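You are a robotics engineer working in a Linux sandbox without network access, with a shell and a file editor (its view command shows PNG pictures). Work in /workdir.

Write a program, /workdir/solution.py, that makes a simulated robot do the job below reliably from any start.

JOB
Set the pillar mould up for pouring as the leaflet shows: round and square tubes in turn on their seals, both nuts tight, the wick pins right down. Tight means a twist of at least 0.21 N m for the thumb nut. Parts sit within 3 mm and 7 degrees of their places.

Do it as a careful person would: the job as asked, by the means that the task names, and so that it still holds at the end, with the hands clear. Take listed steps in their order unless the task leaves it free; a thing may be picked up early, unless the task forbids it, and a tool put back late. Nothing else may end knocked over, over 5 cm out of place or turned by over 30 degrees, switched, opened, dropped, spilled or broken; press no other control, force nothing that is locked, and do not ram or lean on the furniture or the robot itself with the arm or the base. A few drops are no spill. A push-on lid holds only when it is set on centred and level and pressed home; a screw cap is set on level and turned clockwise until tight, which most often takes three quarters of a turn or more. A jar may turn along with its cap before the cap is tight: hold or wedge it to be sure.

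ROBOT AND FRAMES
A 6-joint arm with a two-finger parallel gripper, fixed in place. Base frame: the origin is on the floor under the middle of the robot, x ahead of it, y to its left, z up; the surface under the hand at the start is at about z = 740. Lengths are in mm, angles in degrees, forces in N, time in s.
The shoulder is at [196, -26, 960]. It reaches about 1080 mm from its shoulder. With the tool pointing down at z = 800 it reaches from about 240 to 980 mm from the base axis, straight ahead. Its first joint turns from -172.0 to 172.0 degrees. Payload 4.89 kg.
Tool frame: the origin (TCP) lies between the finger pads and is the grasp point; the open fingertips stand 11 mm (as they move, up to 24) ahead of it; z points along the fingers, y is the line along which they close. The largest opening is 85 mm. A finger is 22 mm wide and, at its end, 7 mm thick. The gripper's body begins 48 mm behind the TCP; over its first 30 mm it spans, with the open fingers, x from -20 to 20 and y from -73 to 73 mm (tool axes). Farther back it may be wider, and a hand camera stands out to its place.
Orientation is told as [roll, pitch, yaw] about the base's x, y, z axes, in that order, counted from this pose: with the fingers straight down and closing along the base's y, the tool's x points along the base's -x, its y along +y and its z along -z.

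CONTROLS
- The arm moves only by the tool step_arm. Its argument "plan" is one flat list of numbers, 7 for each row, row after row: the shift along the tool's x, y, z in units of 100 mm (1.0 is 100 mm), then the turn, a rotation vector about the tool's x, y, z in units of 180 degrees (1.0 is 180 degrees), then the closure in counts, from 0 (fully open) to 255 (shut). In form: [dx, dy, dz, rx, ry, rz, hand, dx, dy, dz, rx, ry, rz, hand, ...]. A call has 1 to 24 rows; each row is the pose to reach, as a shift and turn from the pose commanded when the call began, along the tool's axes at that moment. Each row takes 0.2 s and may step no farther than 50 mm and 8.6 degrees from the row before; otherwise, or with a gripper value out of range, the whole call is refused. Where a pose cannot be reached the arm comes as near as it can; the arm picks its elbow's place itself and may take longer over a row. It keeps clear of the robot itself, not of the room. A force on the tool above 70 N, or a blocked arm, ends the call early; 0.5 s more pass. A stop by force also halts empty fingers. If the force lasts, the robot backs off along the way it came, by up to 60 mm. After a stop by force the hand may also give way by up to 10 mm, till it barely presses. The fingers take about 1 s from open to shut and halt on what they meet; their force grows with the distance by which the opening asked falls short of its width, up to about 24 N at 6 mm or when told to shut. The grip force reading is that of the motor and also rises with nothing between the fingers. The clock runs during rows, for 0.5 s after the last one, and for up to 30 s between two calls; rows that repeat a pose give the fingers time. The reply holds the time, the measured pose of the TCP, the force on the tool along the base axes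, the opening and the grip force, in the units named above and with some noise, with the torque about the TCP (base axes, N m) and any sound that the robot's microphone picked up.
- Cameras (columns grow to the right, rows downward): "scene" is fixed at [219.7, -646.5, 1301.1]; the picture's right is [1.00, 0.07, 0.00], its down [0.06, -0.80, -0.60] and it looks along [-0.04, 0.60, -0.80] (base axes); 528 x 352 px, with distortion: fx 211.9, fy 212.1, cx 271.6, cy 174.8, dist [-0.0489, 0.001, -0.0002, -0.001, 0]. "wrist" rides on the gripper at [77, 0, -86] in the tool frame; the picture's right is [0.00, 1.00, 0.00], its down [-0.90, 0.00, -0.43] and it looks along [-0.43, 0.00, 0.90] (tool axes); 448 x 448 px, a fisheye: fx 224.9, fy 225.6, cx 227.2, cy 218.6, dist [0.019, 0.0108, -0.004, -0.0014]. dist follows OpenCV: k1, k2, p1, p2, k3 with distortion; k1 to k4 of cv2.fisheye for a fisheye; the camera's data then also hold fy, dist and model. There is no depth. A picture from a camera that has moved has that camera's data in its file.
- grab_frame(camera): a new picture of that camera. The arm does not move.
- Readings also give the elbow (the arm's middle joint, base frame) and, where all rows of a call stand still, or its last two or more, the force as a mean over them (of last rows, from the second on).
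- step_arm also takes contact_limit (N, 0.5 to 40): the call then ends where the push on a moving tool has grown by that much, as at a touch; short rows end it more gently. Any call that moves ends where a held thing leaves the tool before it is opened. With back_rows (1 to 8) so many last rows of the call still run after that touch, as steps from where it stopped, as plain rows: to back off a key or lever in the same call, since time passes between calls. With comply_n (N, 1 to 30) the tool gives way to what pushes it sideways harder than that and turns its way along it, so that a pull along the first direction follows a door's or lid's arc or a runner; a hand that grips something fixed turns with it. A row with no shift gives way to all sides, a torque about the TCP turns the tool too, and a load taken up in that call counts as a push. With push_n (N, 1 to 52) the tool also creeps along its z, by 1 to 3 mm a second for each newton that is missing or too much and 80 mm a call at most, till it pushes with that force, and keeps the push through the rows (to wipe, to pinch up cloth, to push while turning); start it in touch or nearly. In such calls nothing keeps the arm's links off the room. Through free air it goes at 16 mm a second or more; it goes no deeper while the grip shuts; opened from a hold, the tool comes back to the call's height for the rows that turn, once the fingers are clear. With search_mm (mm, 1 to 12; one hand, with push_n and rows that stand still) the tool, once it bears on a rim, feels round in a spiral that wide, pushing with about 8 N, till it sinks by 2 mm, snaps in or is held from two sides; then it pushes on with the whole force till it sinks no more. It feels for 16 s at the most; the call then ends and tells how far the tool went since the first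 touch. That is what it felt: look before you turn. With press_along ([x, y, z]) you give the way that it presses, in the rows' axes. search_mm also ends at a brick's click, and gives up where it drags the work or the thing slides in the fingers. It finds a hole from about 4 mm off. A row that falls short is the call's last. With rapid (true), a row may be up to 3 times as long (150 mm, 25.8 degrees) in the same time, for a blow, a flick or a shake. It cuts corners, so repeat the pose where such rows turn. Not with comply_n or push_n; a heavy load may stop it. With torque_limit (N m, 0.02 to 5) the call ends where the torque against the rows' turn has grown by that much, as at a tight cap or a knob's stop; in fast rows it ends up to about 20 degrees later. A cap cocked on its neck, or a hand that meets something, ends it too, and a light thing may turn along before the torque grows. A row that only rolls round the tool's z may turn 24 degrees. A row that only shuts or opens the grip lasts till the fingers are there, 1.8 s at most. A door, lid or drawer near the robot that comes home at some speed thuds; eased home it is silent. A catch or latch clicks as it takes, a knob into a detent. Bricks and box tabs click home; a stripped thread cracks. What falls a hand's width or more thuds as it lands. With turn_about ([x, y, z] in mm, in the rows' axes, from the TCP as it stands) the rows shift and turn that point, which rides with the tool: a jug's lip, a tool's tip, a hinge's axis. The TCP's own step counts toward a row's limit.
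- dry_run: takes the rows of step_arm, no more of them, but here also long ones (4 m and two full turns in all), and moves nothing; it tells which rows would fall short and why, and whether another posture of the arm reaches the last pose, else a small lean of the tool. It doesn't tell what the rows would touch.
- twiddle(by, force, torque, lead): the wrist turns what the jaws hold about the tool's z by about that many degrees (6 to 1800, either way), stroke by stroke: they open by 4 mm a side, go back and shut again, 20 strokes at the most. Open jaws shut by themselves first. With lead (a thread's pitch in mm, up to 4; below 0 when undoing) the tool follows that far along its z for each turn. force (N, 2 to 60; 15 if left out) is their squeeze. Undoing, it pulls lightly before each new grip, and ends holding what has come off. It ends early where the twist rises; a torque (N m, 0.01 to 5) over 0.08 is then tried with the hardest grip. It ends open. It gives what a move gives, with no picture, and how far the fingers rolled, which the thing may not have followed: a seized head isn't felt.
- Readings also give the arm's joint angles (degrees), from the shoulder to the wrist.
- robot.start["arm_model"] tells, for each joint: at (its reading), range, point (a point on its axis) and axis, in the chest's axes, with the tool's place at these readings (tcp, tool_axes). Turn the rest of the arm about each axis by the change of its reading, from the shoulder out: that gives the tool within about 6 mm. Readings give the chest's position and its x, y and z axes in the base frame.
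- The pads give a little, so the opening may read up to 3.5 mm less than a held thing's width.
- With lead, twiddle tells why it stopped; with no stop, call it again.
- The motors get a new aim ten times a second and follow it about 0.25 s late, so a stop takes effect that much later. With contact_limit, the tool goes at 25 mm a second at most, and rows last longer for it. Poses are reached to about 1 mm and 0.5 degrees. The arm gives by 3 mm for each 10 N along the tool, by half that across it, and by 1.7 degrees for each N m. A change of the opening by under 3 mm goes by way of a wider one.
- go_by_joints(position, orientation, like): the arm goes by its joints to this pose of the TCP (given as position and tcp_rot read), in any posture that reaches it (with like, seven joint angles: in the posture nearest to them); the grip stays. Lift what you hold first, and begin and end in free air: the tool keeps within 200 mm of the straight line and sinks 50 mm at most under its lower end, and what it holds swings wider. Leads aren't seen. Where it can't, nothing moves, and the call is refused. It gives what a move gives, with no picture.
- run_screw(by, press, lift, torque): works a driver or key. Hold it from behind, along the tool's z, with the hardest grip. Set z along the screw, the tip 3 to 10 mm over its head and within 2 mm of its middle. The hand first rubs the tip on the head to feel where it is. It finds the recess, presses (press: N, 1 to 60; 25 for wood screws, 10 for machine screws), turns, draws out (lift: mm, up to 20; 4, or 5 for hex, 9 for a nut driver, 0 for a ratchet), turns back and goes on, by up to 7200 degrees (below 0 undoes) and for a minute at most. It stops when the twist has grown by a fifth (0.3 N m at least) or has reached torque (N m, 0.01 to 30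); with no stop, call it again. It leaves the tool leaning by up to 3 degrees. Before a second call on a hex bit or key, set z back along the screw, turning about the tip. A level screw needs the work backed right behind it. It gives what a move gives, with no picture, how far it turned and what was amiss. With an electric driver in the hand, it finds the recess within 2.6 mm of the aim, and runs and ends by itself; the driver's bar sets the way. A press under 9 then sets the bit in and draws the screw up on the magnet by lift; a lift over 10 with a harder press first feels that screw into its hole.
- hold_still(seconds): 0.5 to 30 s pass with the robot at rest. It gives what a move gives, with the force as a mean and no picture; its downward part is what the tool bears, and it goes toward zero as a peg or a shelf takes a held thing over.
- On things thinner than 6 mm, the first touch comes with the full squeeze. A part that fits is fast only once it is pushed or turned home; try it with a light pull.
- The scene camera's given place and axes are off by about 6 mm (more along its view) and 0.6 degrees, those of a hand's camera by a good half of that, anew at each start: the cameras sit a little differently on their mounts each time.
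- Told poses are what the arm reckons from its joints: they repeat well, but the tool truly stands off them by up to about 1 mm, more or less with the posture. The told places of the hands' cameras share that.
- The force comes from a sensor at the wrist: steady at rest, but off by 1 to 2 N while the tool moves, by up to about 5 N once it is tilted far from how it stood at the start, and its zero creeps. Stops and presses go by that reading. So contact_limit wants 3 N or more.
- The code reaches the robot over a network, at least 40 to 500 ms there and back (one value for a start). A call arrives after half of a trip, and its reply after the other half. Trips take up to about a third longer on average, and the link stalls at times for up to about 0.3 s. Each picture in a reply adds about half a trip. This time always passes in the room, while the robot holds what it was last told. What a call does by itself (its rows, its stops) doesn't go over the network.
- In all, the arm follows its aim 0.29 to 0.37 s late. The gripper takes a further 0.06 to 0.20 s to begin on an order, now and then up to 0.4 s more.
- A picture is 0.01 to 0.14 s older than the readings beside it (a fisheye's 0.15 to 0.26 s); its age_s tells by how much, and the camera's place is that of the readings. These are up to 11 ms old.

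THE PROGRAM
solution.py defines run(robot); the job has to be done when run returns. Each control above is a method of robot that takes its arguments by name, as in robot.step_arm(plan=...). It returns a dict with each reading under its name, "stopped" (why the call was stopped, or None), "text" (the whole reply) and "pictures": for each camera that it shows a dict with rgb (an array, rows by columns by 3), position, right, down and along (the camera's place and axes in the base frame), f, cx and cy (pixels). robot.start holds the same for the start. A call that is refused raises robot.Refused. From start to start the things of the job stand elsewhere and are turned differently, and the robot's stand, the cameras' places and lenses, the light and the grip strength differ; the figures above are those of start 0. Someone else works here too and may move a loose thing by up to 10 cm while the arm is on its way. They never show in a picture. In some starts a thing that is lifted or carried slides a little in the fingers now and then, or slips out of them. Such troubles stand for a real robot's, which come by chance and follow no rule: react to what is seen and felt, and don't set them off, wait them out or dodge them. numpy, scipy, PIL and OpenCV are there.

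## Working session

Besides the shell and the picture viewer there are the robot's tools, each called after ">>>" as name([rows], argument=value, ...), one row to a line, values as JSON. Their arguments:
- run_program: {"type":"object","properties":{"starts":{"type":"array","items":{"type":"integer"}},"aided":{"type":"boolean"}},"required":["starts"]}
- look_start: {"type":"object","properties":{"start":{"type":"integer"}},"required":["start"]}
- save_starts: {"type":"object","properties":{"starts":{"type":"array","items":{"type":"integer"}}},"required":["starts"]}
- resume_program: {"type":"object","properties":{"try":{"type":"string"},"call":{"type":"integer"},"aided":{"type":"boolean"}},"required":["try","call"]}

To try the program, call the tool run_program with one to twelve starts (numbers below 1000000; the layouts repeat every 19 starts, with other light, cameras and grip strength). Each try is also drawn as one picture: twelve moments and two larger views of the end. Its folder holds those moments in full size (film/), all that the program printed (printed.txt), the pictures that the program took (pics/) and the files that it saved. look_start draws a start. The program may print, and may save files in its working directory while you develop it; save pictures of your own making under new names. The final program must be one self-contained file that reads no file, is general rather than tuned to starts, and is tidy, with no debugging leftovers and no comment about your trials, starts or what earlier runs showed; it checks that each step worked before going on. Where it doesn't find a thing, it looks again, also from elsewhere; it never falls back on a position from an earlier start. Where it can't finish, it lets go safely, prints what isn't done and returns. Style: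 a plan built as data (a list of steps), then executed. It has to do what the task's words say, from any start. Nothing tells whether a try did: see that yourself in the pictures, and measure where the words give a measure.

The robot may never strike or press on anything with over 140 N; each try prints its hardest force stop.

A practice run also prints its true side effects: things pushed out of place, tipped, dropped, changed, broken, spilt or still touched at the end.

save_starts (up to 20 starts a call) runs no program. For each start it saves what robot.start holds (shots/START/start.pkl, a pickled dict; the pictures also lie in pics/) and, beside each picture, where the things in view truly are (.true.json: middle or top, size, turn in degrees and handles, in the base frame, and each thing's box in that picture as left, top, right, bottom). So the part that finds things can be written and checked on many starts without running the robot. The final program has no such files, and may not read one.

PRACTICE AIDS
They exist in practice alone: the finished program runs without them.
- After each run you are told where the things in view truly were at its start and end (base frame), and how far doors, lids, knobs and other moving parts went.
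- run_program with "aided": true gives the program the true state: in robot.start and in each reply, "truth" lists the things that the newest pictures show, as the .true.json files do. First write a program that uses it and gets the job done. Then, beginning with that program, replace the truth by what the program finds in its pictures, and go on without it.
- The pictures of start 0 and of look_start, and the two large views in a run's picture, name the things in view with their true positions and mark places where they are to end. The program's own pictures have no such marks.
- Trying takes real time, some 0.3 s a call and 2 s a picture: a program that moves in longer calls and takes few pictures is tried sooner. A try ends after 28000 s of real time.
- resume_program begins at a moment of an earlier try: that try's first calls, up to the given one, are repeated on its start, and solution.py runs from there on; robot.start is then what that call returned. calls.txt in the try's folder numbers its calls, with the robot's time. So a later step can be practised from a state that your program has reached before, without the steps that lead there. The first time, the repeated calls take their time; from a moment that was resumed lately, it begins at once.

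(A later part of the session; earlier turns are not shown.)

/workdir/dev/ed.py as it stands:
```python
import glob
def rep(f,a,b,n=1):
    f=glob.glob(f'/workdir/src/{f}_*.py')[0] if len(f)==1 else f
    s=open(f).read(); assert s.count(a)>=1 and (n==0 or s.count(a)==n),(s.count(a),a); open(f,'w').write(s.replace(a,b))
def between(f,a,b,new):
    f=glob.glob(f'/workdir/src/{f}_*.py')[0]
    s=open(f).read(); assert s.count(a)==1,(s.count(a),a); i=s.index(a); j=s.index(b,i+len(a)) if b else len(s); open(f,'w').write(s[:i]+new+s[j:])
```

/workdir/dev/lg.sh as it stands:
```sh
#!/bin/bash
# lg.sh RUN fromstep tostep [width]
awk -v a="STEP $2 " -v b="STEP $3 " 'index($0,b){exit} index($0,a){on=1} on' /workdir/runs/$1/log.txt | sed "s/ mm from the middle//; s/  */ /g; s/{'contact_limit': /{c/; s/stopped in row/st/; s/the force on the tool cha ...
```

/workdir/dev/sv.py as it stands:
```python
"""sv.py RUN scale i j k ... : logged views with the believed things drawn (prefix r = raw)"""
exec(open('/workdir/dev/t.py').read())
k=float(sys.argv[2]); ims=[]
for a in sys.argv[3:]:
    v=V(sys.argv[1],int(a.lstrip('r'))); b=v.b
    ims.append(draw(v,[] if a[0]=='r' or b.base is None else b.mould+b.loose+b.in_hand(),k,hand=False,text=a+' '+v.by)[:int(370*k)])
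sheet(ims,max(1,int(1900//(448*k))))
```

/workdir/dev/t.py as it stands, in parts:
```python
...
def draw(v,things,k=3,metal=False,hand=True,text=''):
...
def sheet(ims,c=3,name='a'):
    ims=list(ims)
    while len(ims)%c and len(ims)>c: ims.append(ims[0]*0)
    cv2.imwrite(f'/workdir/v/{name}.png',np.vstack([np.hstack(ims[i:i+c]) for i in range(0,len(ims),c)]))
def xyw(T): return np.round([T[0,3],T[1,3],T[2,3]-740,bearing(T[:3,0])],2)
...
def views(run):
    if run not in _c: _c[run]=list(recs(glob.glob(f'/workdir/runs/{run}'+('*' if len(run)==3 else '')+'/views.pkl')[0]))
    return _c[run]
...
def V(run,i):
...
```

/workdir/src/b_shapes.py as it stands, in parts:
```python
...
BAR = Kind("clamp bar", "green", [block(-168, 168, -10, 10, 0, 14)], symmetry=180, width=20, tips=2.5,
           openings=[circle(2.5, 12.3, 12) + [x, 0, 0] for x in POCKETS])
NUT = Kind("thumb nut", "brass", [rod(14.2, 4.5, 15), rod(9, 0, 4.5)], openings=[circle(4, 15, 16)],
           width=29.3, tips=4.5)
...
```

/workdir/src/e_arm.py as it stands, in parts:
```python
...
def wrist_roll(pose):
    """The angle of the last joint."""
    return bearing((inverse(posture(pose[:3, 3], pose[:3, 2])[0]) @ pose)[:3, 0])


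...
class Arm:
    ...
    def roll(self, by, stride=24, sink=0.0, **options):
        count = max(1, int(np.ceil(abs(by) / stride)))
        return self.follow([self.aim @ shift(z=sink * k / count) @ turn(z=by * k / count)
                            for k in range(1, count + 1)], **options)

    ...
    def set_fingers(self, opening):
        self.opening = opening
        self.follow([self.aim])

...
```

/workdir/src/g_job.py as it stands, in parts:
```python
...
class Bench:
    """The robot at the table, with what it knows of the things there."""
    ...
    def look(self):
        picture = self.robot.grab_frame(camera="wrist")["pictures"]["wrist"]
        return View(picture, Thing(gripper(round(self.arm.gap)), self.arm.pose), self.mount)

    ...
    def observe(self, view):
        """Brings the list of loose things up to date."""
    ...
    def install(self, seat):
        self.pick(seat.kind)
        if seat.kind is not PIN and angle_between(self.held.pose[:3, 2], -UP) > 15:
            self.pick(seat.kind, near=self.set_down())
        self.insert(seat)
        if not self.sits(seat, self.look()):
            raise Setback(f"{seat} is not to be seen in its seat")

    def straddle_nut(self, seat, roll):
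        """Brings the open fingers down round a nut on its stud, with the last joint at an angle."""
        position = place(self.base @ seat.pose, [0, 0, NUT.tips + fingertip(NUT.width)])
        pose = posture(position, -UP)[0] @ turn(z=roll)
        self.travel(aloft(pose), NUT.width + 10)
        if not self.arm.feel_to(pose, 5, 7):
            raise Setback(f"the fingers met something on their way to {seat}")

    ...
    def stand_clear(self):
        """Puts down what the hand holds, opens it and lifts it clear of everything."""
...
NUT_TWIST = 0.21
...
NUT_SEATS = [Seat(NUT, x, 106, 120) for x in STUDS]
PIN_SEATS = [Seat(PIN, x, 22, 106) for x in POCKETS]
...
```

View /workdir/v/a.png

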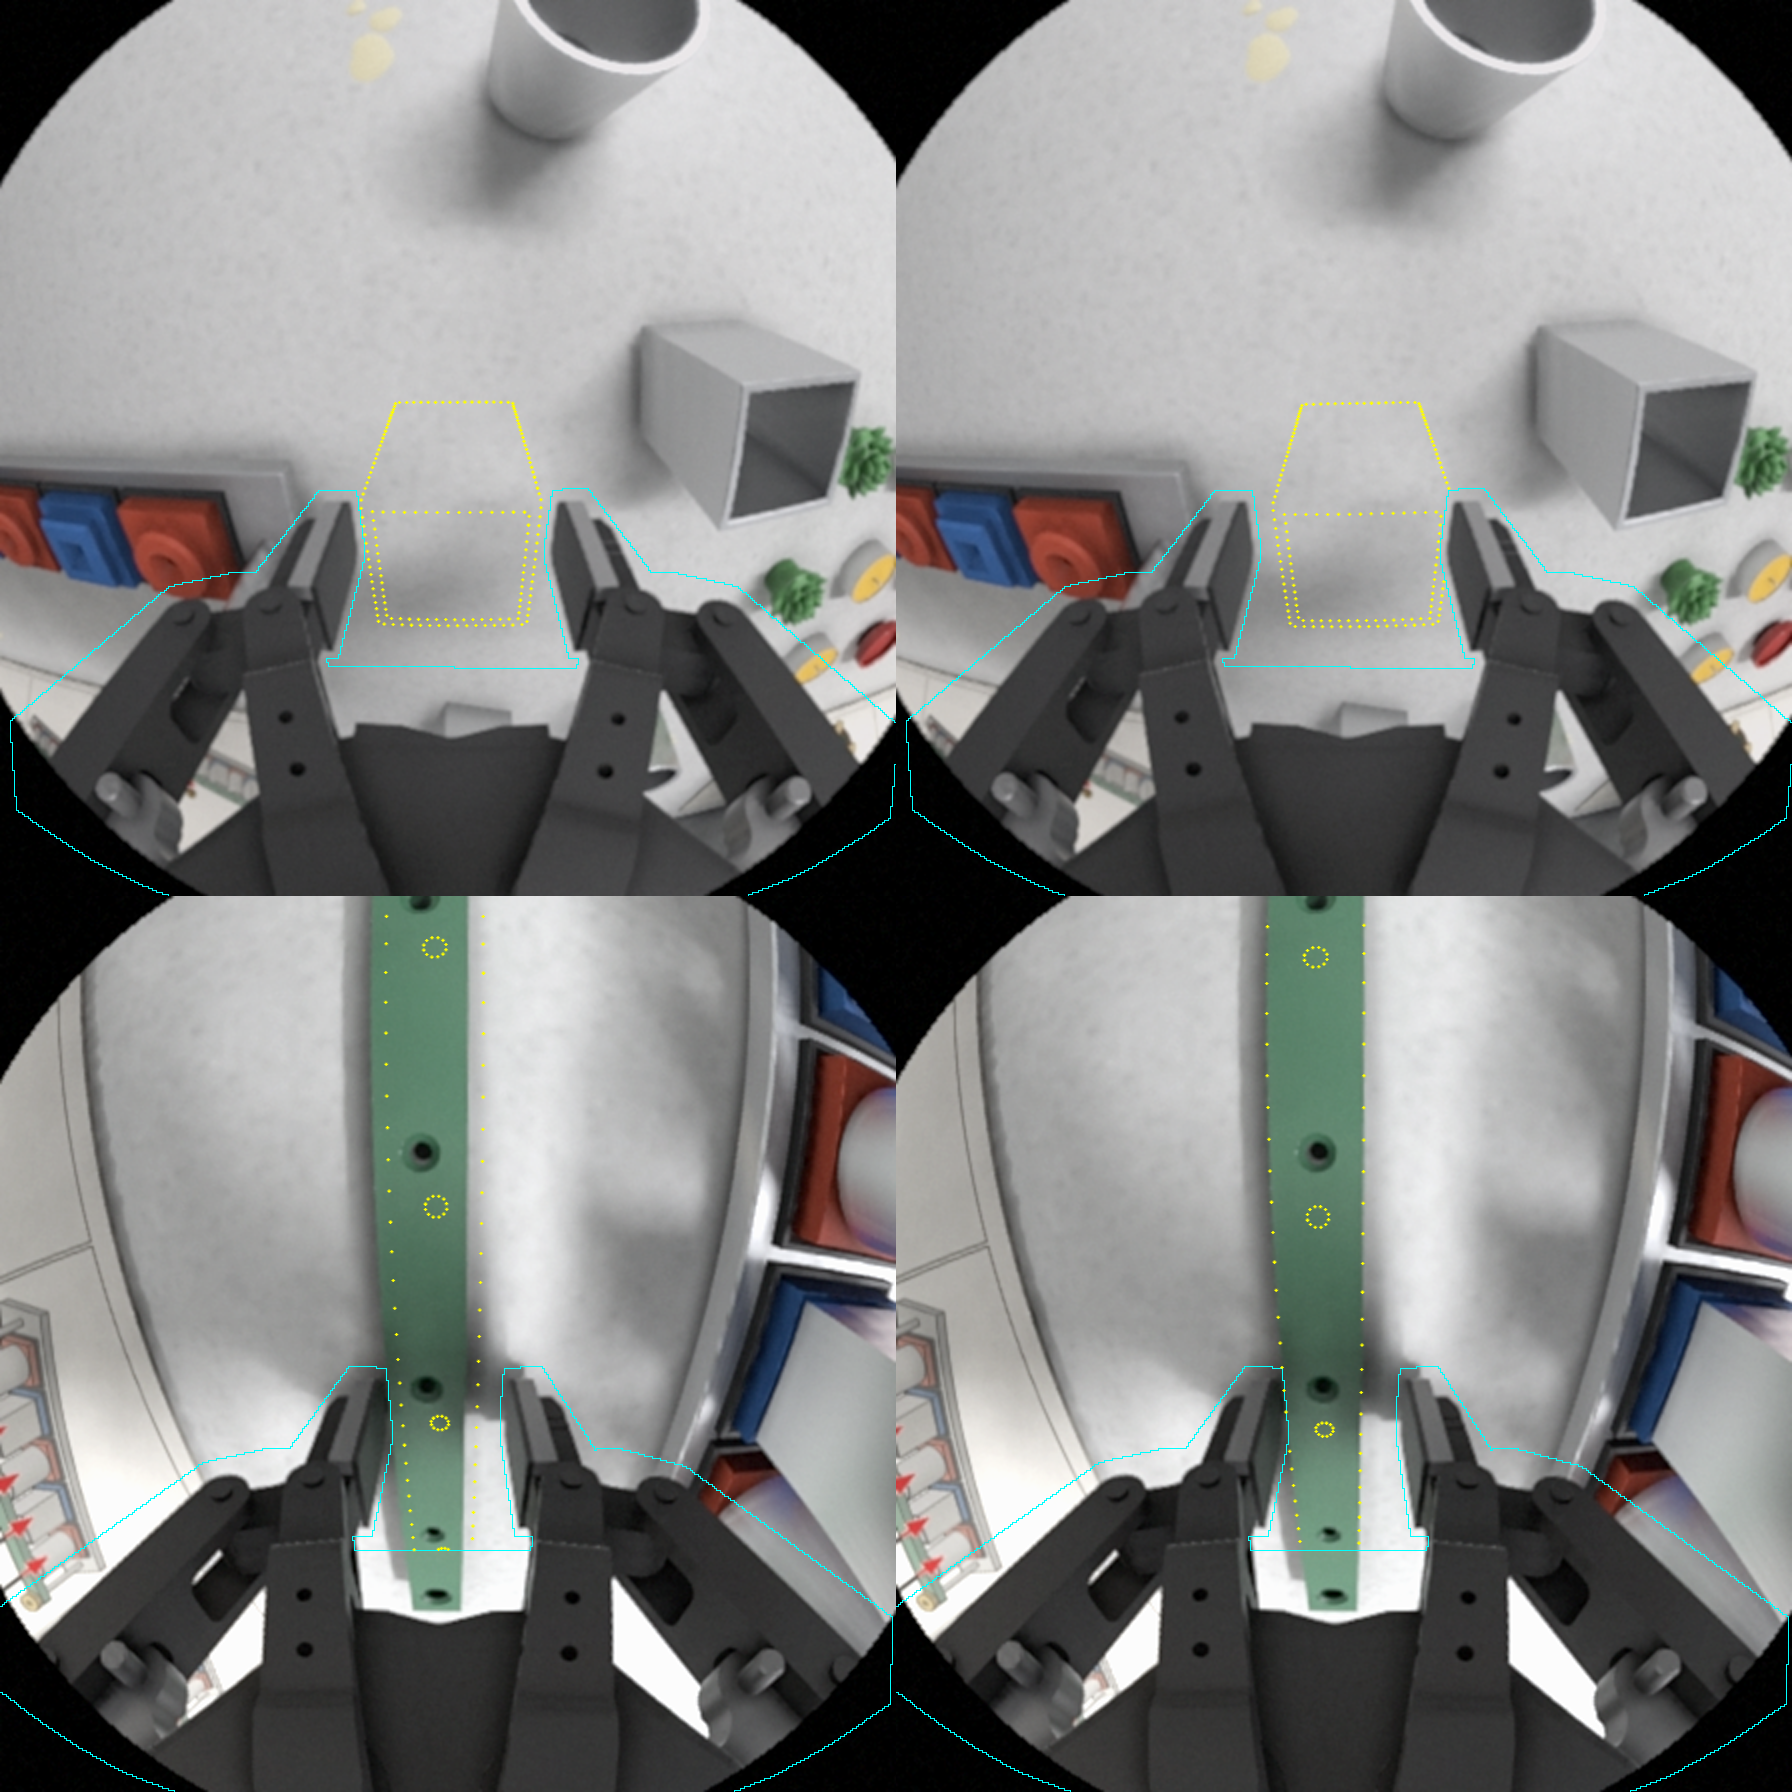

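```bash
cd /workdir && grep observe runs/011_start3/log.txt | head -12; cat > /tmp/c.py <<'EOF'
exec(open('/workdir/dev/t.py').read())
ims=[]
for i in (57,61,63,64):
    v=V('011_start1',i); b=v.b
    print(i,v.by,[xyw(t.pose) for t in b.loose if t.kind is BAR],[(t['centre'],t['yaw']) for t in v.truth if 'bar' in t['name']])
v=V('011_start1',61); v.b.observe(v); ims.append(draw(v,v.b.loose,2))
R=views('011_start3')
for i in range(7,30):
    if sum(n=='square tube' for n,p in R[i+1]['state']['loose'])>2:
        v=V('011_start3',i); v.b.observe(v); ims.append(draw(v,v.b.loose,2)); print(i); break
sheet(ims,2)
EOF
python3 /tmp/c.py
```

```text
  28.9   v7 observe 0 2 0 1 1 2 1 5
  31.9   v8 observe 3 2 3 1 1 2 1 5
  35.0   v9 observe 3 2 3 1 1 2 1 5
  39.2   v10 observe 3 2 3 3 1 2 1 5
  43.2   v11 observe 3 2 3 3 1 2 1 5
  72.0   v16 observe 2 2 3 3 1 2 1 5
  98.8   v21 observe 2 1 3 3 1 2 1 5
 125.2   v26 observe 1 1 3 3 1 2 1 5
 154.7   v31 observe 1 0 3 3 1 2 1 5
 166.7   v33 observe 0 0 3 3 1 2 1 5
 179.3   v34 observe 1 0 3 3 1 2 1 5
 192.0   v36 observe 0 0 3 3 1 2 1 5
57 pick [array([ 793.9 , -441.16,    0.  ,   42.75])] []
61 approach [array([ 793.9 , -441.16,    0.  ,   42.75])] []
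63 look_from [] []
64 look_from [array([ 744.53, -490.85,    0.  ,   43.07])] []
10
```

View /workdir/v/a.png

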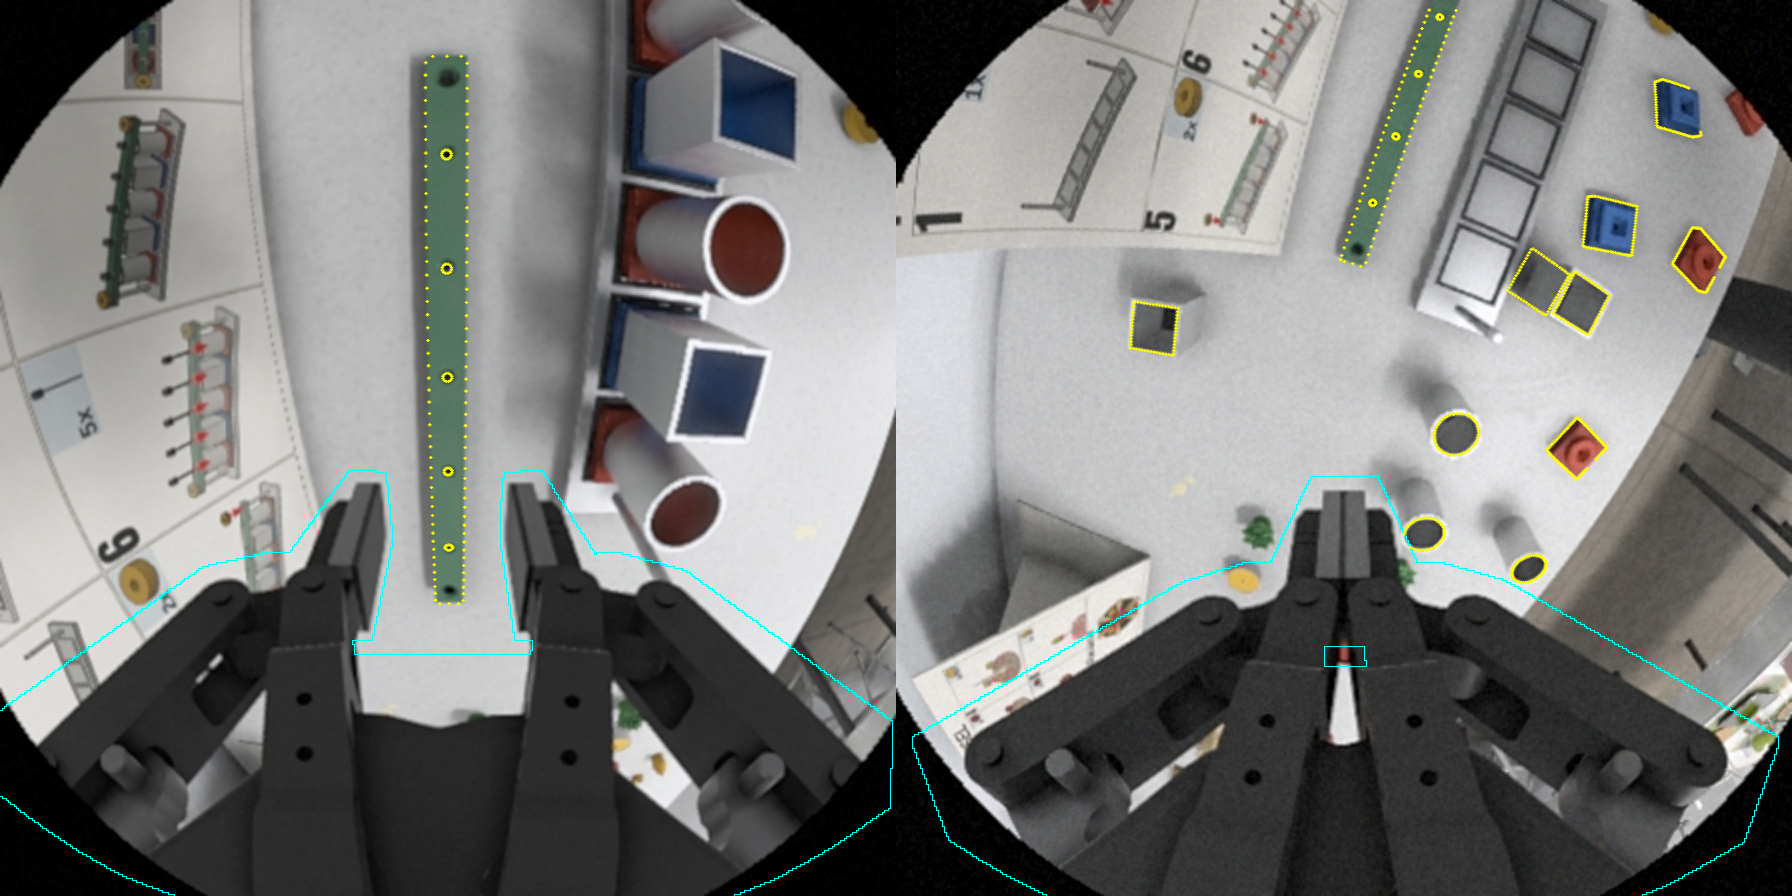

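```bash
cd /workdir; cat > /tmp/e.py <<'EOF'
exec(open('/workdir/dev/ed.py').read())
between('g','''        idle, twist = arm.twist, 0.0''','''        arm.set_fingers(NUT.width + 9)
        if twist <''','''        idle, twist = arm.twist, 0.0
        arm.set_fingers(0)
        arm.roll(200, stride=8.4, torque_limit=0.18)
        while wrist_roll(arm.aim) < 155 and twist < 1.25 * NUT_TWIST:
            arm.roll(4)
            twist = max(twist, arm.twist - idle)
            if twist > NUT_TWIST and arm.twist - idle < twist / 2:
                break
''')
EOF
python3 /tmp/e.py; python3 dev/build.py resume=011_start5:17 tries=2; python3 - <<'EOF'
exec(open('/workdir/dev/t.py').read())
for r in views('011_start1')[-3:]:
    print([t for t in r['truth'] if 'nut' in t['name'] or 'leaflet' in t['name']][:2])
EOF
```

```text
resume at call 342
1260 lines
[]
[]
[]
```

>>> resume_program(try="011_start5", call=342, aided=true)

```text
start 5: the program ran to its end; ended at 630 s after 55 calls; force stops 0; side effects: none; picture: runs/012_start5/film.png
truly, at the start (base frame, mm): mould base middle [537.0, -330.0, 800.0], turned -131.0 degrees; round mould seal middle [456.0, -139.0, 750.0], turned -49.0 degrees; round mould tube middle [586.0, -19.0, 772.0], turned -148.0 degrees; wick pin middle [246.0, -463.0, 799.0], turned -141.0 degrees; square mould seal middle [514.0, -197.0, 750.0], turned -104.0 degrees; square mould tube middle [665.0, -132.0, 772.0], turned -132.0 degrees; wick pin middle [271.0, -498.0, 799.0], turned -141.0 degrees; round mould seal middle [388.0, -314.0, 750.0], turned -122.0 degrees; round mould tube middle [854.0, -166.0, 772.0], turned -78.0 degrees; wick pin middle [302.0, -533.0, 799.0], turned -141.0 degrees; square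 mould seal middle [333.0, -388.0, 750.0], turned -160.0 degrees; square mould tube middle [814.0, -253.0, 772.0], turned -59.0 degrees; wick pin middle [327.0, -568.0, 799.0], turned -141.0 degrees; round mould seal middle [420.0, -229.0, 750.0], turned -160.0 degrees; round mould tube middle [672.0, -331.0, 772.0], turned -129.0 degrees; wick pin middle [357.0, -602.0, 799.0], turned -142.0 degrees
truly, at the end (base frame, mm): mould base middle [537.0, -330.0, 800.0], turned -132.0 degrees; round mould seal middle [614.0, -243.0, 764.0], turned -41.0 degrees; round mould tube middle [538.0, -330.0, 799.0], turned 170.0 degrees; square mould seal middle [499.0, -373.0, 764.0], turned -132.0 degrees; square mould tube middle [577.0, -286.0, 799.0], turned -42.0 degrees; wick pin middle [271.0, -498.0, 799.0], turned -141.0 degrees; round mould seal middle [537.0, -330.0, 764.0], turned -132.0 degrees; round mould tube middle [613.0, -242.0, 799.0], turned -100.0 degrees; wick pin middle [302.0, -533.0, 799.0], turned -141.0 degrees; square mould seal middle [576.0, -286.0, 764.0], turned -42.0 degrees; square mould tube middle [498.0, -373.0, 799.0], turned -132.0 degrees; wick pin middle [327.0, -568.0, 799.0], turned -141.0 degrees; round mould seal middle [460.0, -416.0, 764.0], turned 48.0 degrees; round mould tube middle [460.0, -417.0, 799.0], turned 55.0 degrees; wick pin middle [357.0, -602.0, 799.0], turned -142.0 degrees; clamp bar middle [538.0, -329.0, 839.0], turned -132.0 degrees
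tighten the nuts: the thumb nut -156 mm from the middle is not tight yet
tighten the nuts: the thumb nut -156 mm from the middle is not tight yet
Not done: tighten the nuts; fit the wick pins; take the hand away
sim 630 real 1193 calls 55 views 0
```

```bash
cd /workdir; cat runs/012_start5/log.txt | sed 's/  */ /g' | cut -c1-170; dev/lg.sh 011_start5 15 17 170
```

```text
 547.0 STEP 17 tighten the nuts call 2 real 940
 554.0 #6 {'contact_limit': 7} [433.6, -445.6, 874.2] F [-0.5, 0.2, 0.2] T [-0.03, -0.1, -0.01] gap 38.4 j6 -120.0 
 557.3 #8 {'torque_limit': 0.18} [433.7, -446.1, 873.7] F [-0.8, 0.5, 0.7] T [-0.07, -0.05, 0.04] gap 29.1 j6 79.8 
 575.7 #18 {} [433.6, -446.0, 873.6] F [-0.4, 0.9, -3.1] T [-0.13, 0.0, 0.09] gap 29.1 j6 120.0 
 579.4 #22 {} [433.6, -445.9, 873.5] F [-1.3, 0.5, -3.1] T [-0.07, -0.13, 0.09] gap 29.1 j6 135.9 
 583.1 #26 {} [433.7, -445.9, 873.5] F [-0.6, 0.9, -2.6] T [-0.1, -0.03, 0.09] gap 29.1 j6 151.9 
 587.0 SETBACK the thumb nut -156 mm from the middle is not tight yet v-1 [433.8, -445.8, 874.3]
 587.9 STEP 17 tighten the nuts call 29 real 1046
 596.2 #32 {'contact_limit': 7} [433.7, -445.8, 874.1] F [-0.1, -0.2, 0.4] T [-0.04, -0.03, -0.02] gap 38.8 j6 -119.9 
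 599.4 #34 {'torque_limit': 0.18} [433.9, -446.0, 873.5] F [-0.8, -0.5, -2.2] T [0.01, -0.13, 0.05] gap 28.8 j6 79.9 
 608.7 #35 {} [433.9, -446.0, 873.5] F [-0.8, 0.3, -2.9] T [-0.07, -0.1, 0.12] gap 28.8 j6 83.7 
 609.6 #36 {} [433.9, -446.0, 873.4] F [-0.9, 0.3, -2.5] T [-0.06, -0.12, 0.13] gap 28.8 j6 87.7 
 610.5 #37 {} [433.9, -446.0, 873.4] F [-1.2, 0.3, -2.7] T [-0.04, -0.12, 0.12] gap 28.8 j6 91.8 
 611.5 #38 {} [433.9, -446.0, 873.4] F [-0.2, 0.4, -2.4] T [-0.08, 0.03, 0.13] gap 28.8 j6 95.8 
 612.4 #39 {} [433.9, -446.0, 873.4] F [-0.7, 0.4, -2.7] T [-0.09, -0.11, 0.09] gap 28.8 j6 99.7 
 613.3 #40 {} [433.9, -446.0, 873.4] F [-0.3, 0.8, -2.5] T [-0.09, -0.02, 0.13] gap 28.8 j6 104.0 
 614.3 #41 {} [433.9, -446.0, 873.4] F [-1.4, 0.6, -2.5] T [-0.08, -0.15, 0.13] gap 28.8 j6 107.6 
 615.2 #42 {} [434.0, -446.0, 873.4] F [-1.2, 0.2, -2.1] T [-0.04, -0.12, 0.11] gap 28.8 j6 111.6 
 616.1 #43 {} [434.0, -446.0, 873.4] F [-0.8, 0.5, -2.8] T [-0.07, -0.07, 0.11] gap 28.8 j6 115.6 
 617.0 #44 {} [434.0, -446.0, 873.3] F [-0.5, 0.1, -2.3] T [-0.03, -0.07, 0.12] gap 28.8 j6 119.7 
 618.0 #45 {} [434.0, -446.0, 873.3] F [-1.2, 0.5, -3.2] T [-0.09, -0.1, 0.14] gap 28.8 j6 123.8 
 618.9 #46 {} [434.0, -446.0, 873.3] F [-0.8, 0.4, -2.2] T [-0.05, -0.08, 0.12] gap 28.8 j6 127.8 
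 619.8 #47 {} [434.0, -446.0, 873.3] F [-0.7, 0.1, -2.3] T [-0.03, -0.05, 0.12] gap 28.8 j6 131.7 
 620.7 #48 {} [433.9, -446.0, 873.3] F [-0.9, 0.5, -2.4] T [-0.08, -0.07, 0.15] gap 28.8 j6 135.9 
 621.7 #49 {} [433.9, -446.0, 873.3] F [-1.3, 0.4, -2.3] T [-0.04, -0.17, 0.13] gap 28.8 j6 139.9 
 622.6 #50 {} [434.0, -446.0, 873.3] F [-0.5, 0.5, -2.8] T [-0.1, -0.05, 0.13] gap 28.8 j6 143.7 
 623.7 #51 {} [434.0, -446.0, 873.3] F [-0.8, 0.1, -2.5] T [-0.04, -0.08, 0.1] gap 28.8 j6 147.7 
 624.6 #52 {} [434.0, -446.0, 873.2] F [-0.6, 0.1, -2.3] T [0.01, -0.09, 0.13] gap 28.8 j6 152.0 
 625.6 #53 {} [434.0, -446.0, 873.2] F [-1.0, 0.3, -2.4] T [-0.08, -0.09, 0.13] gap 28.8 j6 155.9 
 629.2 SETBACK the thumb nut -156 mm from the middle is not tight yet v-1 [433.9, -446.0, 874.0]
 415.5 STEP 15 run the nuts down call 285 real 659
 419.3 #288 {c7} [641.0, -212.7, 881.4] F [-0.1, -0.4, 1.0] T [0.03, -0.02, 0.03] gap 39.1 j6 -156.1 
 422.6 #290 {'torque_limit': 0.1} [640.9, -212.5, 880.4] F [-0.5, 0.2, 0.0] T [-0.08, -0.02, 0.05] gap 29.4 j6 155.9 
 432.7 #294 {'torque_limit': 0.1} [640.5, -212.4, 879.6] F [-0.1, -0.3, 0.4] T [0.02, -0.03, 0.03] gap 28.8 j6 155.9 
 442.2 #298 {'torque_limit': 0.1} [640.3, -212.3, 878.1] F [-3.0, -1.6, 0.0] T [0.0, -0.02, 0.03] gap 28.5 j6 156.2 
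 451.3 #302 {'torque_limit': 0.1} [640.2, -212.4, 877.2] F [-3.0, -1.2, 0.5] T [-0.06, 0.01, 0.01] gap 28.5 j6 156.2 
 460.4 #306 {'torque_limit': 0.1} [640.2, -212.4, 876.6] F [-0.3, 0.4, 0.1] T [-0.02, -0.01, 0.04] gap 29.1 j6 155.8 
 470.3 #310 {'torque_limit': 0.1} [641.0, -212.6, 874.7] F [-0.4, -0.3, 0.2] T [-0.05, -0.01, 0.02] gap 29.4 j6 155.8 
 480.1 #314 {'torque_limit': 0.1} [640.6, -212.6, 873.8] F [-0.4, -0.2, 0.2] T [0.0, -0.04, 0.05] gap 28.8 j6 155.9 
 489.4 #318 {'torque_limit': 0.1} [640.3, -212.5, 873.8] F [-0.8, 0.1, 0.7] T [-0.02, -0.1, -0.09] gap 28.5 j6 -50.4 st 5: the torque grew by the amount asked; the comman
 492.7 STEP 16 run the nuts down call 319 real 861
 497.5 #323 {c7} [433.4, -445.8, 881.7] F [-0.5, 0.3, 0.7] T [-0.09, -0.07, -0.01] gap 38.4 j6 -156.0 
 500.4 #325 {'torque_limit': 0.1} [433.8, -445.9, 880.7] F [-0.3, 0.2, 0.6] T [-0.04, -0.07, 0.04] gap 28.5 j6 155.9 
 509.9 #329 {'torque_limit': 0.1} [433.7, -445.8, 879.6] F [0.0, 0.2, 1.0] T [-0.09, -0.05, 0.03] gap 29.4 j6 155.9 
 519.9 #333 {'torque_limit': 0.1} [434.0, -445.8, 877.8] F [-0.1, 0.1, 0.7] T [-0.01, -0.03, 0.02] gap 29.1 j6 156.0 
 530.4 #337 {'torque_limit': 0.1} [433.8, -445.6, 877.1] F [-0.4, 0.0, 0.1] T [0.0, -0.06, 0.06] gap 28.8 j6 156.0 
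 540.3 #341 {'torque_limit': 0.1} [433.8, -445.8, 876.6] F [0.0, -0.6, 0.7] T [0.06, 0.01, -0.06] gap 28.5 j6 51.6 st 10: the torque grew by the amount asked; the command
```

```bash
cd /workdir && cat > dev/x_nut.py <<'EOF'

def experiment(robot):
    b = Bench(robot); arm = b.arm
    for seat in NUT_SEATS * 2:
        b.straddle_nut(seat, -150); done = False
        for s in range(4):
            idle = arm.twist; arm.set_fingers(0); out = ['idle %.2f shut %.2f gap %.1f:' % (idle, arm.twist, arm.gap)]; best = 0
            while wrist_roll(arm.aim) < 145:
                st = 30 if best < .17 else 6
                arm.roll(st, sink=st * 1.25 / 360); best = max(best, arm.twist); out.append('%d:%.2f/%.0f/%.1f' % (wrist_roll(arm.aim) + 150, arm.twist, arm.reply['wrist_force'][2], arm.gap))
                if best > .33 or (best > .2 and arm.twist < best / 2): done = True; break
            arm.set_fingers(39); print(seat.along, ' '.join(out))
            if done: break
            arm.roll(-150 - wrist_roll(arm.aim), sink=-1)
        v = b.look(); print([t for t in b.robot.truth if 'nut' in t['name']])
    for seat in PIN_SEATS:
        try: b.install(seat)
        except Setback as e: print(e); b.stand_clear()
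EOF
python3 dev/build.py resume=011_start5:17 extra=dev/x_nut.py
```

```text
resume at call 342
1277 lines
```

>>> resume_program(try="011_start5", call=342, aided=true)

```text
start 5: the program ran to its end; ended at 1033 s after 308 calls; force stops 0; side effects: none; picture: runs/013_start5/film.png
truly, at the start (base frame, mm): mould base middle [537.0, -330.0, 800.0], turned -131.0 degrees; round mould seal middle [456.0, -139.0, 750.0], turned -49.0 degrees; round mould tube middle [586.0, -19.0, 772.0], turned -148.0 degrees; wick pin middle [246.0, -463.0, 799.0], turned -141.0 degrees; square mould seal middle [514.0, -197.0, 750.0], turned -104.0 degrees; square mould tube middle [665.0, -132.0, 772.0], turned -132.0 degrees; wick pin middle [271.0, -498.0, 799.0], turned -141.0 degrees; round mould seal middle [388.0, -314.0, 750.0], turned -122.0 degrees; round mould tube middle [854.0, -166.0, 772.0], turned -78.0 degrees; wick pin middle [302.0, -533.0, 799.0], turned -141.0 degrees; square mould seal middle [333.0, -388.0, 750.0], turned -160.0 degrees; square mould tube middle [814.0, -253.0, 772.0], turned -59.0 degrees; wick pin middle [327.0, -568.0, 799.0], turned -141.0 degrees; round mould seal middle [420.0, -229.0, 750.0], turned -160.0 degrees; round mould tube middle [672.0, -331.0, 772.0], turned -129.0 degrees; wick pin middle [357.0, -602.0, 799.0], turned -142.0 degrees
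truly, at the end (base frame, mm): mould base middle [537.0, -330.0, 800.0], turned -132.0 degrees; round mould seal middle [614.0, -243.0, 764.0], turned -41.0 degrees; round mould tube middle [537.0, -330.0, 799.0], turned 170.0 degrees; wick pin middle [576.0, -287.0, 811.0], turned 48.0 degrees; square mould seal middle [499.0, -373.0, 764.0], turned -132.0 degrees; square mould tube middle [577.0, -286.0, 799.0], turned -42.0 degrees; wick pin middle [444.0, -260.0, 745.0], turned -63.0 degrees; round mould seal middle [537.0, -330.0, 764.0], turned -132.0 degrees; round mould tube middle [613.0, -242.0, 799.0], turned -100.0 degrees; square mould seal middle [577.0, -286.0, 764.0], turned -42.0 degrees; square mould tube middle [498.0, -373.0, 799.0], turned -132.0 degrees; wick pin middle [538.0, -329.0, 811.0], turned -121.0 degrees; round mould seal middle [460.0, -416.0, 764.0], turned 48.0 degrees; round mould tube middle [460.0, -417.0, 799.0], turned 55.0 degrees; wick pin middle [614.0, -243.0, 811.0], turned -101.0 degrees; clamp bar middle [538.0, -329.0, 839.0], turned -132.0 degrees
0.10/1/29.1 119:0.10/0/29.1 149:0.12/0/29.1 179:0.07/0/29.1 209:0.07/0/29.1 239:0.06/1/29.1 270:0.06/1/29.1 299:0.10/0/29.1
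-156.0 idle 0.00 shut -0.01 gap 29.4: 29:0.09/0/29.4 59:0.08/0/29.4 89:0.09/1/29.4 119:0.11/0/29.4 149:0.11/0/29.4 179:0.10/0/29.4 209:0.16/1/29.4 239:0.15/1/29.4 269:0.14/0/29.4 299:0.17/0/29.4
-156.0 idle -0.02 shut 0.00 gap 29.4: 29:0.16/0/29.4 59:0.07/1/29.1 89:0.21/0/28.5 95:0.21/0/28.5 101:0.18/-0/28.8 107:0.19/0/28.8 113:0.24/1/28.8 119:0.22/0/28.8 125:0.28/1/28.8 131:0.29/0/28.8 137:0.32/1/28.8 143:0.25/0/29.1 149:0.15/1/29.4
[]
156.0 idle 0.01 shut 0.02 gap 29.1: 29:0.07/1/29.1 59:0.09/0/29.1 89:0.08/1/29.1 119:0.06/0/29.1 149:0.07/1/29.1 179:0.08/1/29.1 209:0.05/1/29.1 239:0.06/1/29.1 270:0.06/0/29.1 299:0.08/1/29.1
156.0 idle -0.02 shut -0.04 gap 29.1: 29:0.06/1/29.1 59:0.06/1/29.1 89:0.06/0/29.1 119:0.07/0/29.1 149:0.05/1/29.1 179:0.05/0/29.1 209:0.07/1/29.1 239:0.09/0/29.1 270:0.08/0/29.1 299:0.07/0/29.1
156.0 idle -0.02 shut -0.02 gap 29.1: 29:0.06/-0/29.1 59:0.08/0/29.1 89:0.10/0/29.1 119:0.06/-0/29.1 149:0.09/1/29.1 179:0.09/0/29.1 209:0.05/1/29.1 239:0.08/1/29.1 269:0.09/0/29.1 299:0.06/1/29.1
156.0 idle 0.02 shut 0.00 gap 29.1: 29:0.07/0/29.1 59:0.09/0/29.1 89:0.06/0/29.1 119:0.03/0/29.1 149:0.07/0/29.1 179:0.06/0/29.1 209:0.08/0/29.1 239:0.09/1/29.1 269:0.08/0/29.1 299:0.07/1/29.1
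[]
-156.0 idle 0.00 shut 0.01 gap 29.4: 29:0.21/1/29.4 36:0.13/1/29.4 42:0.07/1/29.1
[]
156.0 idle 0.01 shut 0.03 gap 29.1: 29:0.10/1/29.1 59:0.09/1/29.1 89:0.06/0/29.1 119:0.07/1/29.1 149:0.09/1/29.1 179:0.08/1/29.1 209:0.09/0/29.1 239:0.10/1/29.1 270:0.09/1/29.1 299:0.08/0/29.1
156.0 idle -0.01 shut -0.06 gap 29.1: 29:0.06/1/29.1 59:0.07/0/29.1 89:0.06/1/29.1 119:0.08/0/29.1 149:0.10/1/29.1 179:0.09/1/29.1 209:0.08/0/29.1 239:0.07/1/29.1 270:0.10/1/29.1 299:0.07/1/29.1
156.0 idle 0.00 shut 0.05 gap 29.1: 29:0.08/1/29.1 59:0.07/0/29.1 89:0.07/0/29.1 119:0.07/0/29.1 149:0.07/0/29.1 179:0.09/0/29.1 209:0.08/0/29.1 239:0.09/1/29.1 269:0.10/0/29.1 299:0.11/1/29.1
156.0 idle -0.01 shut -0.06 gap 29.1: 29:0.09/0/29.1 59:0.07/1/29.1 89:0.07/0/29.1 119:0.07/1/29.1 149:0.09/1/29.1 179:0.09/0/29.1 209:0.07/0/29.1 239:0.07/0/29.1 269:0.09/1/29.1 299:0.07/0/29.1
[]
the wick pin -116 mm from the middle is not to be seen in its seat
the wick pin -58 mm from the middle will not go home
the wick pin +0 mm from the middle is not to be seen in its seat
the wick pin +116 mm from the middle is not to be seen in its seat
sim 1033 real 1197 calls 308 views 34
```

```bash
cd /workdir && head -c 700 runs/013_start5/printed.txt; echo; grep -v '{} \[' runs/013_start5/log.txt | sed "s/ mm from the middle//; s/  */ /g; s/{'contact_limit': /{c/; s/stopped in row/st/; s/the force on the tool changed.*/force/" | cut -c1-190 | head -90; python3 dev/sv.py 013_start5 2 r0 r1 r2 r3
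```

```text
-156.0 idle 0.01 shut 0.01 gap 29.1: 29:0.08/1/29.1 59:0.08/0/29.1 89:0.10/1/29.1 119:0.10/0/29.1 149:0.12/0/29.1 179:0.07/0/29.1 209:0.07/0/29.1 239:0.06/1/29.1 270:0.06/1/29.1 299:0.10/0/29.1
-156.0 idle 0.00 shut -0.01 gap 29.4: 29:0.09/0/29.4 59:0.08/0/29.4 89:0.09/1/29.4 119:0.11/0/29.4 149:0.11/0/29.4 179:0.10/0/29.4 209:0.16/1/29.4 239:0.15/1/29.4 269:0.14/0/29.4 299:0.17/0/29.4
-156.0 idle -0.02 shut 0.00 gap 29.4: 29:0.16/0/29.4 59:0.07/1/29.1 89:0.21/0/28.5 95:0.21/0/28.5 101:0.18/-0/28.8 107:0.19/0/28.8 113:0.24/1/28.8 119:0.22/0/28.8 125:0.28/1/28.8 131:0.29/0/28.8 137:0.32/1/28.8 143:0.25/0/29.1 149:0.15/1/29.4
[]
156.0 idle 0.01 shut 0.02 gap 29.1: 29:0.07/1/29.1 59:0.09/0/29.1
 555.4 #7 {c7} [433.8, -445.4, 874.1] F [-0.1, 0.2, 0.7] T [-0.08, 0.0, 0.01] gap 38.4 j6 -149.8 
 613.3 #52 {c7} [640.9, -212.7, 874.9] F [-0.9, 0.5, 0.9] T [-0.07, -0.13, 0.01] gap 38.8 j6 -149.8 
 688.0 #108 {c7} [433.2, -445.7, 875.0] F [-0.7, 0.0, 0.5] T [-0.01, -0.12, 0.0] gap 38.8 j6 -149.9 
 699.5 #117 {c7} [641.1, -212.9, 875.5] F [-0.8, 0.4, 0.6] T [-0.08, -0.1, 0.01] gap 38.4 j6 -150.0 
 776.9 v4 observe 0 0 0 0 0 0 1 5
 776.9 grasp wick pin [ 301. -532.5 6.3 128.5] lean 0 roll -102 open 30 merit 8.0 true-est [ 1. -0.5 -0.7] tilt 1
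 779.5 #176 {c7} [300.8, -532.5, 858.3] F [-0.8, -0.1, 0.8] T [-0.01, -0.12, 0.01] gap 29.4 j6 -102.4 
 784.5 v5 picked [ 0.4 0. 112. 1.5 0. ] 0.70/0.97 gap 13.9
 790.6 swing 0.25
 790.6 v6 hold [ -0.2 -0.1 112. 1.5 0. ] 0.70/0.97 0.65/0.25 0.67/0.25 true-est [ 1. 0.1 -1.1] tilt 1
 790.6 v6 mould [ 0.1 0. 0. -0.4] 0.84/0.29 
 792.0 swing 6.75
 792.0 v7 hold [ 10.6 -0.1 111.4 8.3 0.1] 0.84/0.29 0.57/0.25 0.58/0.25 SLID true-est [-1.9 -4.1 -1.3] tilt 1
 793.0 #186 {c6} [463.9, -411.6, 957.2] F [-0.8, 0.6, 1.1] T [-0.17, -0.2, 0.05] gap 13.9 j6 76.0 st 4: force
 794.4 #187 {'push_n': 10, 'search_mm': 3} [464.0, -410.0, 953.7] F [0.3, 1.0, 8.0] T [-0.29, -0.1, 0.04] gap 13.6 j6 76.4 the tool went since the first touch: [-0.1, 1.7, -3.4]
 815.1 swing -9.75
 815.1 v8 hold [ -6.2 -0. 114.8 -1.5 0. ] 0.58/0.25 0.03/0.25 0.57/0.30 SLID true-est [2.3 1. 4.2] tilt 9
 816.3 #193 {c6} [462.1, -413.7, 893.3] F [-3.1, -1.4, 1.4] T [-0.11, 0.02, -0.01] gap 13.6 j6 71.8 
 821.8 #194 {c6} [462.0, -414.1, 876.0] F [-4.5, -1.6, 2.2] T [0.0, -0.08, 0.01] gap 13.6 j6 71.7 
 823.8 let go at [-117. -0.5 21.1]
 826.4 v9 sits False [ 3.9 -1.7 0. -0. ] 0.36/0.97 true-est [-0. -0.1 -4.4] tilt 0
 828.9 v10 observe 0 0 0 0 0 0 1 4
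 828.9 grasp wick pin [ 271.4 -497.8 6.3 128.5] lean 0 roll 60 open 30 merit 8.0 true-est [-0.4 -0.2 -0.7] tilt 1
 831.6 #202 {c7} [271.5, -498.2, 857.8] F [-0.5, 0.1, 1.1] T [-0.04, -0.09, 0.0] gap 29.4 j6 59.9 
 836.9 v11 picked [ 0.4 -0. 111.5 1.2 0. ] 0.72/0.97 gap 13.9
 840.7 swing -3.5
 840.7 v12 hold [ -5.5 0. 111.3 -2.3 0. ] 0.72/0.97 0.64/0.28 0.64/0.28 SLID true-est [ 2. 2.5 -1.7] tilt 1
 840.7 v12 mould [ 0.2 0. 0. -0.2] 0.86/0.29 
 842.2 swing -2.5
 842.2 v13 hold [ -9.4 0.1 111. -4.8 0. ] 0.86/0.29 0.67/0.28 0.67/0.28 SLID true-est [ 3.3 3.5 -1.7] tilt 3
 843.4 #212 {c6} [498.5, -372.0, 957.3] F [-0.7, -0.4, 0.8] T [0.02, -0.1, 0.01] gap 13.9 j6 75.7 st 3: force
 844.6 #213 {'push_n': 10, 'search_mm': 3} [500.0, -372.9, 954.0] F [-1.7, 1.0, 7.1] T [0.1, -0.09, 0.03] gap 13.6 j6 74.2 the tool went since the first touch: [1.3, -0.9, -3.2]
 865.1 swing -12.75
 865.1 v14 hold [-30.8 0.1 106.4 -17.5 0. ] 0.67/0.28 0.50/0.28 0.53/0.28 SLID true-est [10.3 12.1 0.9] tilt 6
 866.3 #219 {c6} [496.4, -374.3, 948.6] F [-1.4, -1.6, 1.3] T [0.12, -0.17, 0.02] gap 13.6 j6 69.6 st 6: force
 868.1 #220 {'push_n': 10, 'search_mm': 3} [498.1, -374.0, 940.4] F [-1.5, -1.4, 1.0] T [0.12, -0.14, -0.03] gap 13.6 j6 65.7 the tool went since the first touch: [2.0, 1.2, -7.5] | st 3: it
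 881.2 swing 29.75
 881.2 v15 hold [-30.7 0.1 106.4 -17.5 0. ] 0.53/0.28 0.54/0.28 0.54/0.28 true-est [13.9 14.9 8.4] tilt 29
 882.2 #226 {c6} [496.9, -374.6, 939.4] F [-1.0, -1.5, 0.6] T [0.15, -0.1, 0.02] gap 13.6 j6 69.5 st 10: force
 884.7 #227 {'push_n': 10, 'search_mm': 3} [483.8, -388.8, 904.7] F [-5.1, -5.8, 5.3] T [0.26, -0.2, 0.03] gap 13.6 j6 64.6 the tool went since the first touch: [-12.1, -13.1, -33.5]
 899.8 v16 observe 0 0 0 0 0 0 1 3
 902.0 #234 {c4} [411.2, -296.5, 849.1] F [-1.4, -1.0, 0.3] T [0.1, -0.17, 0.01] gap 13.6 j6 62.8 
 905.5 let go at [-56.5 115.6 -1.7]
 911.3 v17 observe 0 0 0 0 0 0 1 3
 914.0 v18 observe 0 0 0 0 0 0 1 3
 914.0 grasp wick pin [ 327.9 -567.8 6.3 128.6] lean 0 roll 64 open 30 merit 8.0 true-est [-0.9 -0.2 -0.7] tilt 1
 916.5 #244 {c7} [328.2, -567.8, 858.3] F [-0.9, -0.3, 0.5] T [0.04, -0.13, 0.02] gap 29.4 j6 64.4 
 921.6 v19 picked [ 0.6 0. 112. 1.5 0. ] 0.70/0.97 gap 13.9
 925.8 swing 0.75
 925.8 v20 hold [ 0. 0.1 112. 1.5 -0. ] 0.70/0.97 0.74/0.28 0.87/0.28 true-est [ 0.9 0.2 -0.5] tilt 0
 925.8 v20 mould [ 0.9 0.6 0. -0. ] 0.82/0.30 
 927.2 swing 5.75
 927.2 v21 hold [ 9.2 0.1 111.5 7.3 -0. ] 0.82/0.30 0.86/0.28 0.90/0.28 SLID true-est [-1.4 -2.8 -1. ] tilt 0
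 928.2 #254 {c6} [540.6, -325.3, 957.5] F [0.1, 0.7, 1.2] T [-0.22, -0.09, 0.04] gap 13.9 j6 87.3 st 4: force
 929.5 #255 {'push_n': 10, 'search_mm': 3} [540.0, -326.6, 954.0] F [0.6, 1.6, 9.3] T [-0.05, -0.08, -0.02] gap 13.6 j6 86.7 the tool went since the first touch: [-0.9, -1.2, -3.1]
 950.0 swing -5.0
 950.0 v22 hold [ 1.2 0.2 107.9 2.3 -0. ] 0.90/0.28 0.42/0.28 0.70/0.28 SLID true-est [-0.1 -0.6 -2.4] tilt 7
 951.0 #261 {c6} [539.0, -327.0, 885.9] F [-1.3, 0.7, 0.4] T [-0.14, -0.18, 0.04] gap 13.6 j6 85.0 
 956.6 #262 {c6} [539.4, -327.4, 869.9] F [-1.0, 0.3, 0.6] T [-0.08, -0.12, 0.04] gap 13.6 j6 84.9 st 6: force
 958.7 let go at [-0. -0.7 22.1]
 961.5 v23 sits False [ 1.3 -1.2 0. -0. ] 0.44/0.97 true-est [ 0.9 0.2 -4.4] tilt 0
 965.1 v24 observe 0 0 0 0 0 0 1 2
 965.1 grasp wick pin [ 243.5 -462.4 6.3 128.6] lean 0 roll 57 open 30 merit 8.0 true-est [ 2.5 -0.6 -0.7] tilt 1
 967.8 #271 {c7} [243.8, -462.8, 857.6] F [-0.4, -0.5, 0.6] T [0.04, -0.06, 0.02] gap 29.4 j6 57.4 
 972.9 v25 picked [ -0.5 -0. 111.3 -1. 0. ] 0.71/0.97 gap 13.9
 979.7 swing 9.5
 979.7 v26 hold [ 15.1 -0. 110.1 8.5 -0. ] 0.71/0.97 0.60/0.28 0.65/0.28 SLID true-est [ 4.3 3.3 -1.4] tilt 0
 979.7 v26 mould [ 0.5 -0.2 0. -0.2] 0.79/0.27 
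 981.3 swing -7.0
 981.3 v27 hold [ 2.9 0.1 111.2 1.5 -0. ] 0.79/0.27 0.55/0.28 0.62/0.28 SLID true-est [ 0.5 -0.5 -0.9] tilt 10
 982.4 #281 {c6} [576.1, -285.7, 889.4] F [0.0, 0.7, 0.6] T [0.09, -0.19, 0.01] gap 13.9 j6 -91.2 
 987.9 #282 {c6} [576.3, -285.4, 880.8] F [0.3, 0.1, 0.7] T [0.0, -0.12, 0.04] gap 13.9 j6 -91.2 st 6: force
 989.5 #283 {'push_n': 10, 'search_mm': 3} [576.9, -285.0, 869.8] F [-0.4, 0.0, 2.2] T [-0.05, -0.14, 0.0] gap 13.9 j6 -91.0 the tool went since the first touch: [0.6, 0.4, -10.8] | st 3: it
 993.2 let go at [59.6 0.2 18.6]
 996.1 v28 sits True [-0.2 -0.3 0. -0. ] 0.54/0.97 true-est [ 0.4 -1.2 -4.4] tilt 0
1000.0 v29 observe 0 0 0 0 0 0 1 1
1000.0 grasp wick pin [ 357.1 -602.9 6.3 128.4] lean 0 roll -84 open 30 merit 8.0 true-est [-0.1 0.9 -0.7] tilt 1
1002.9 #292 {c7} [356.9, -603.2, 858.3] F [-0.8, -0.2, 0.6] T [-0.02, -0.14, 0.0] gap 29.4 j6 -83.8 
1008.1 v30 picked [ -0.2 -0. 112. 1.1 0. ] 0.71/0.97 gap 13.9
1013.0 swing 9.75
1013.0 v31 hold [ 15.8 0.1 110.7 10.9 0.4] 0.71/0.97 0.58/0.28 0.58/0.28 SLID true-est [ 4.5 4.4 -1.6] tilt 1
1013.0 v31 mould [ 0.2 0.3 0. -0.2] 0.79/0.29 
1014.6 swing -8.25
1014.6 v32 hold [ 1.4 0.1 111.9 2.6 0. ] 0.79/0.29 0.58/0.28 0.56/0.28 SLID true-est [ 0.1 -1.4 -1.6] tilt 11
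1015.6 #302 {c6} [612.2, -245.2, 890.2] F [-0.1, 1.0, 0.9] T [0.0, -0.19, 0.02] gap 13.9 j6 -86.4 
1021.1 #303 {c6} [612.2, -244.8, 883.3] F [0.1, -0.2, 0.6] T [0.05, -0.06, 0.02] gap 13.9 j6 -86.3 st 4: force
1022.6 #304 {'push_n': 10, 'search_mm': 3} [612.6, -243.3, 870.3] F [-0.3, -0.9, 2.3] T [0.0, -0.17, 0.03] gap 13.9 j6 -86.1 the tool went since the first touch: [0.5, 1.4, -12.9] | st 3: it
1029.4 let go at [118.2 -0. 18.5]
1032.3 v33 sits False [-0.3 1.6 0. -0. ] 0.46/0.97 true-est [-0.2 -0.5 -4.4] tilt 0
```

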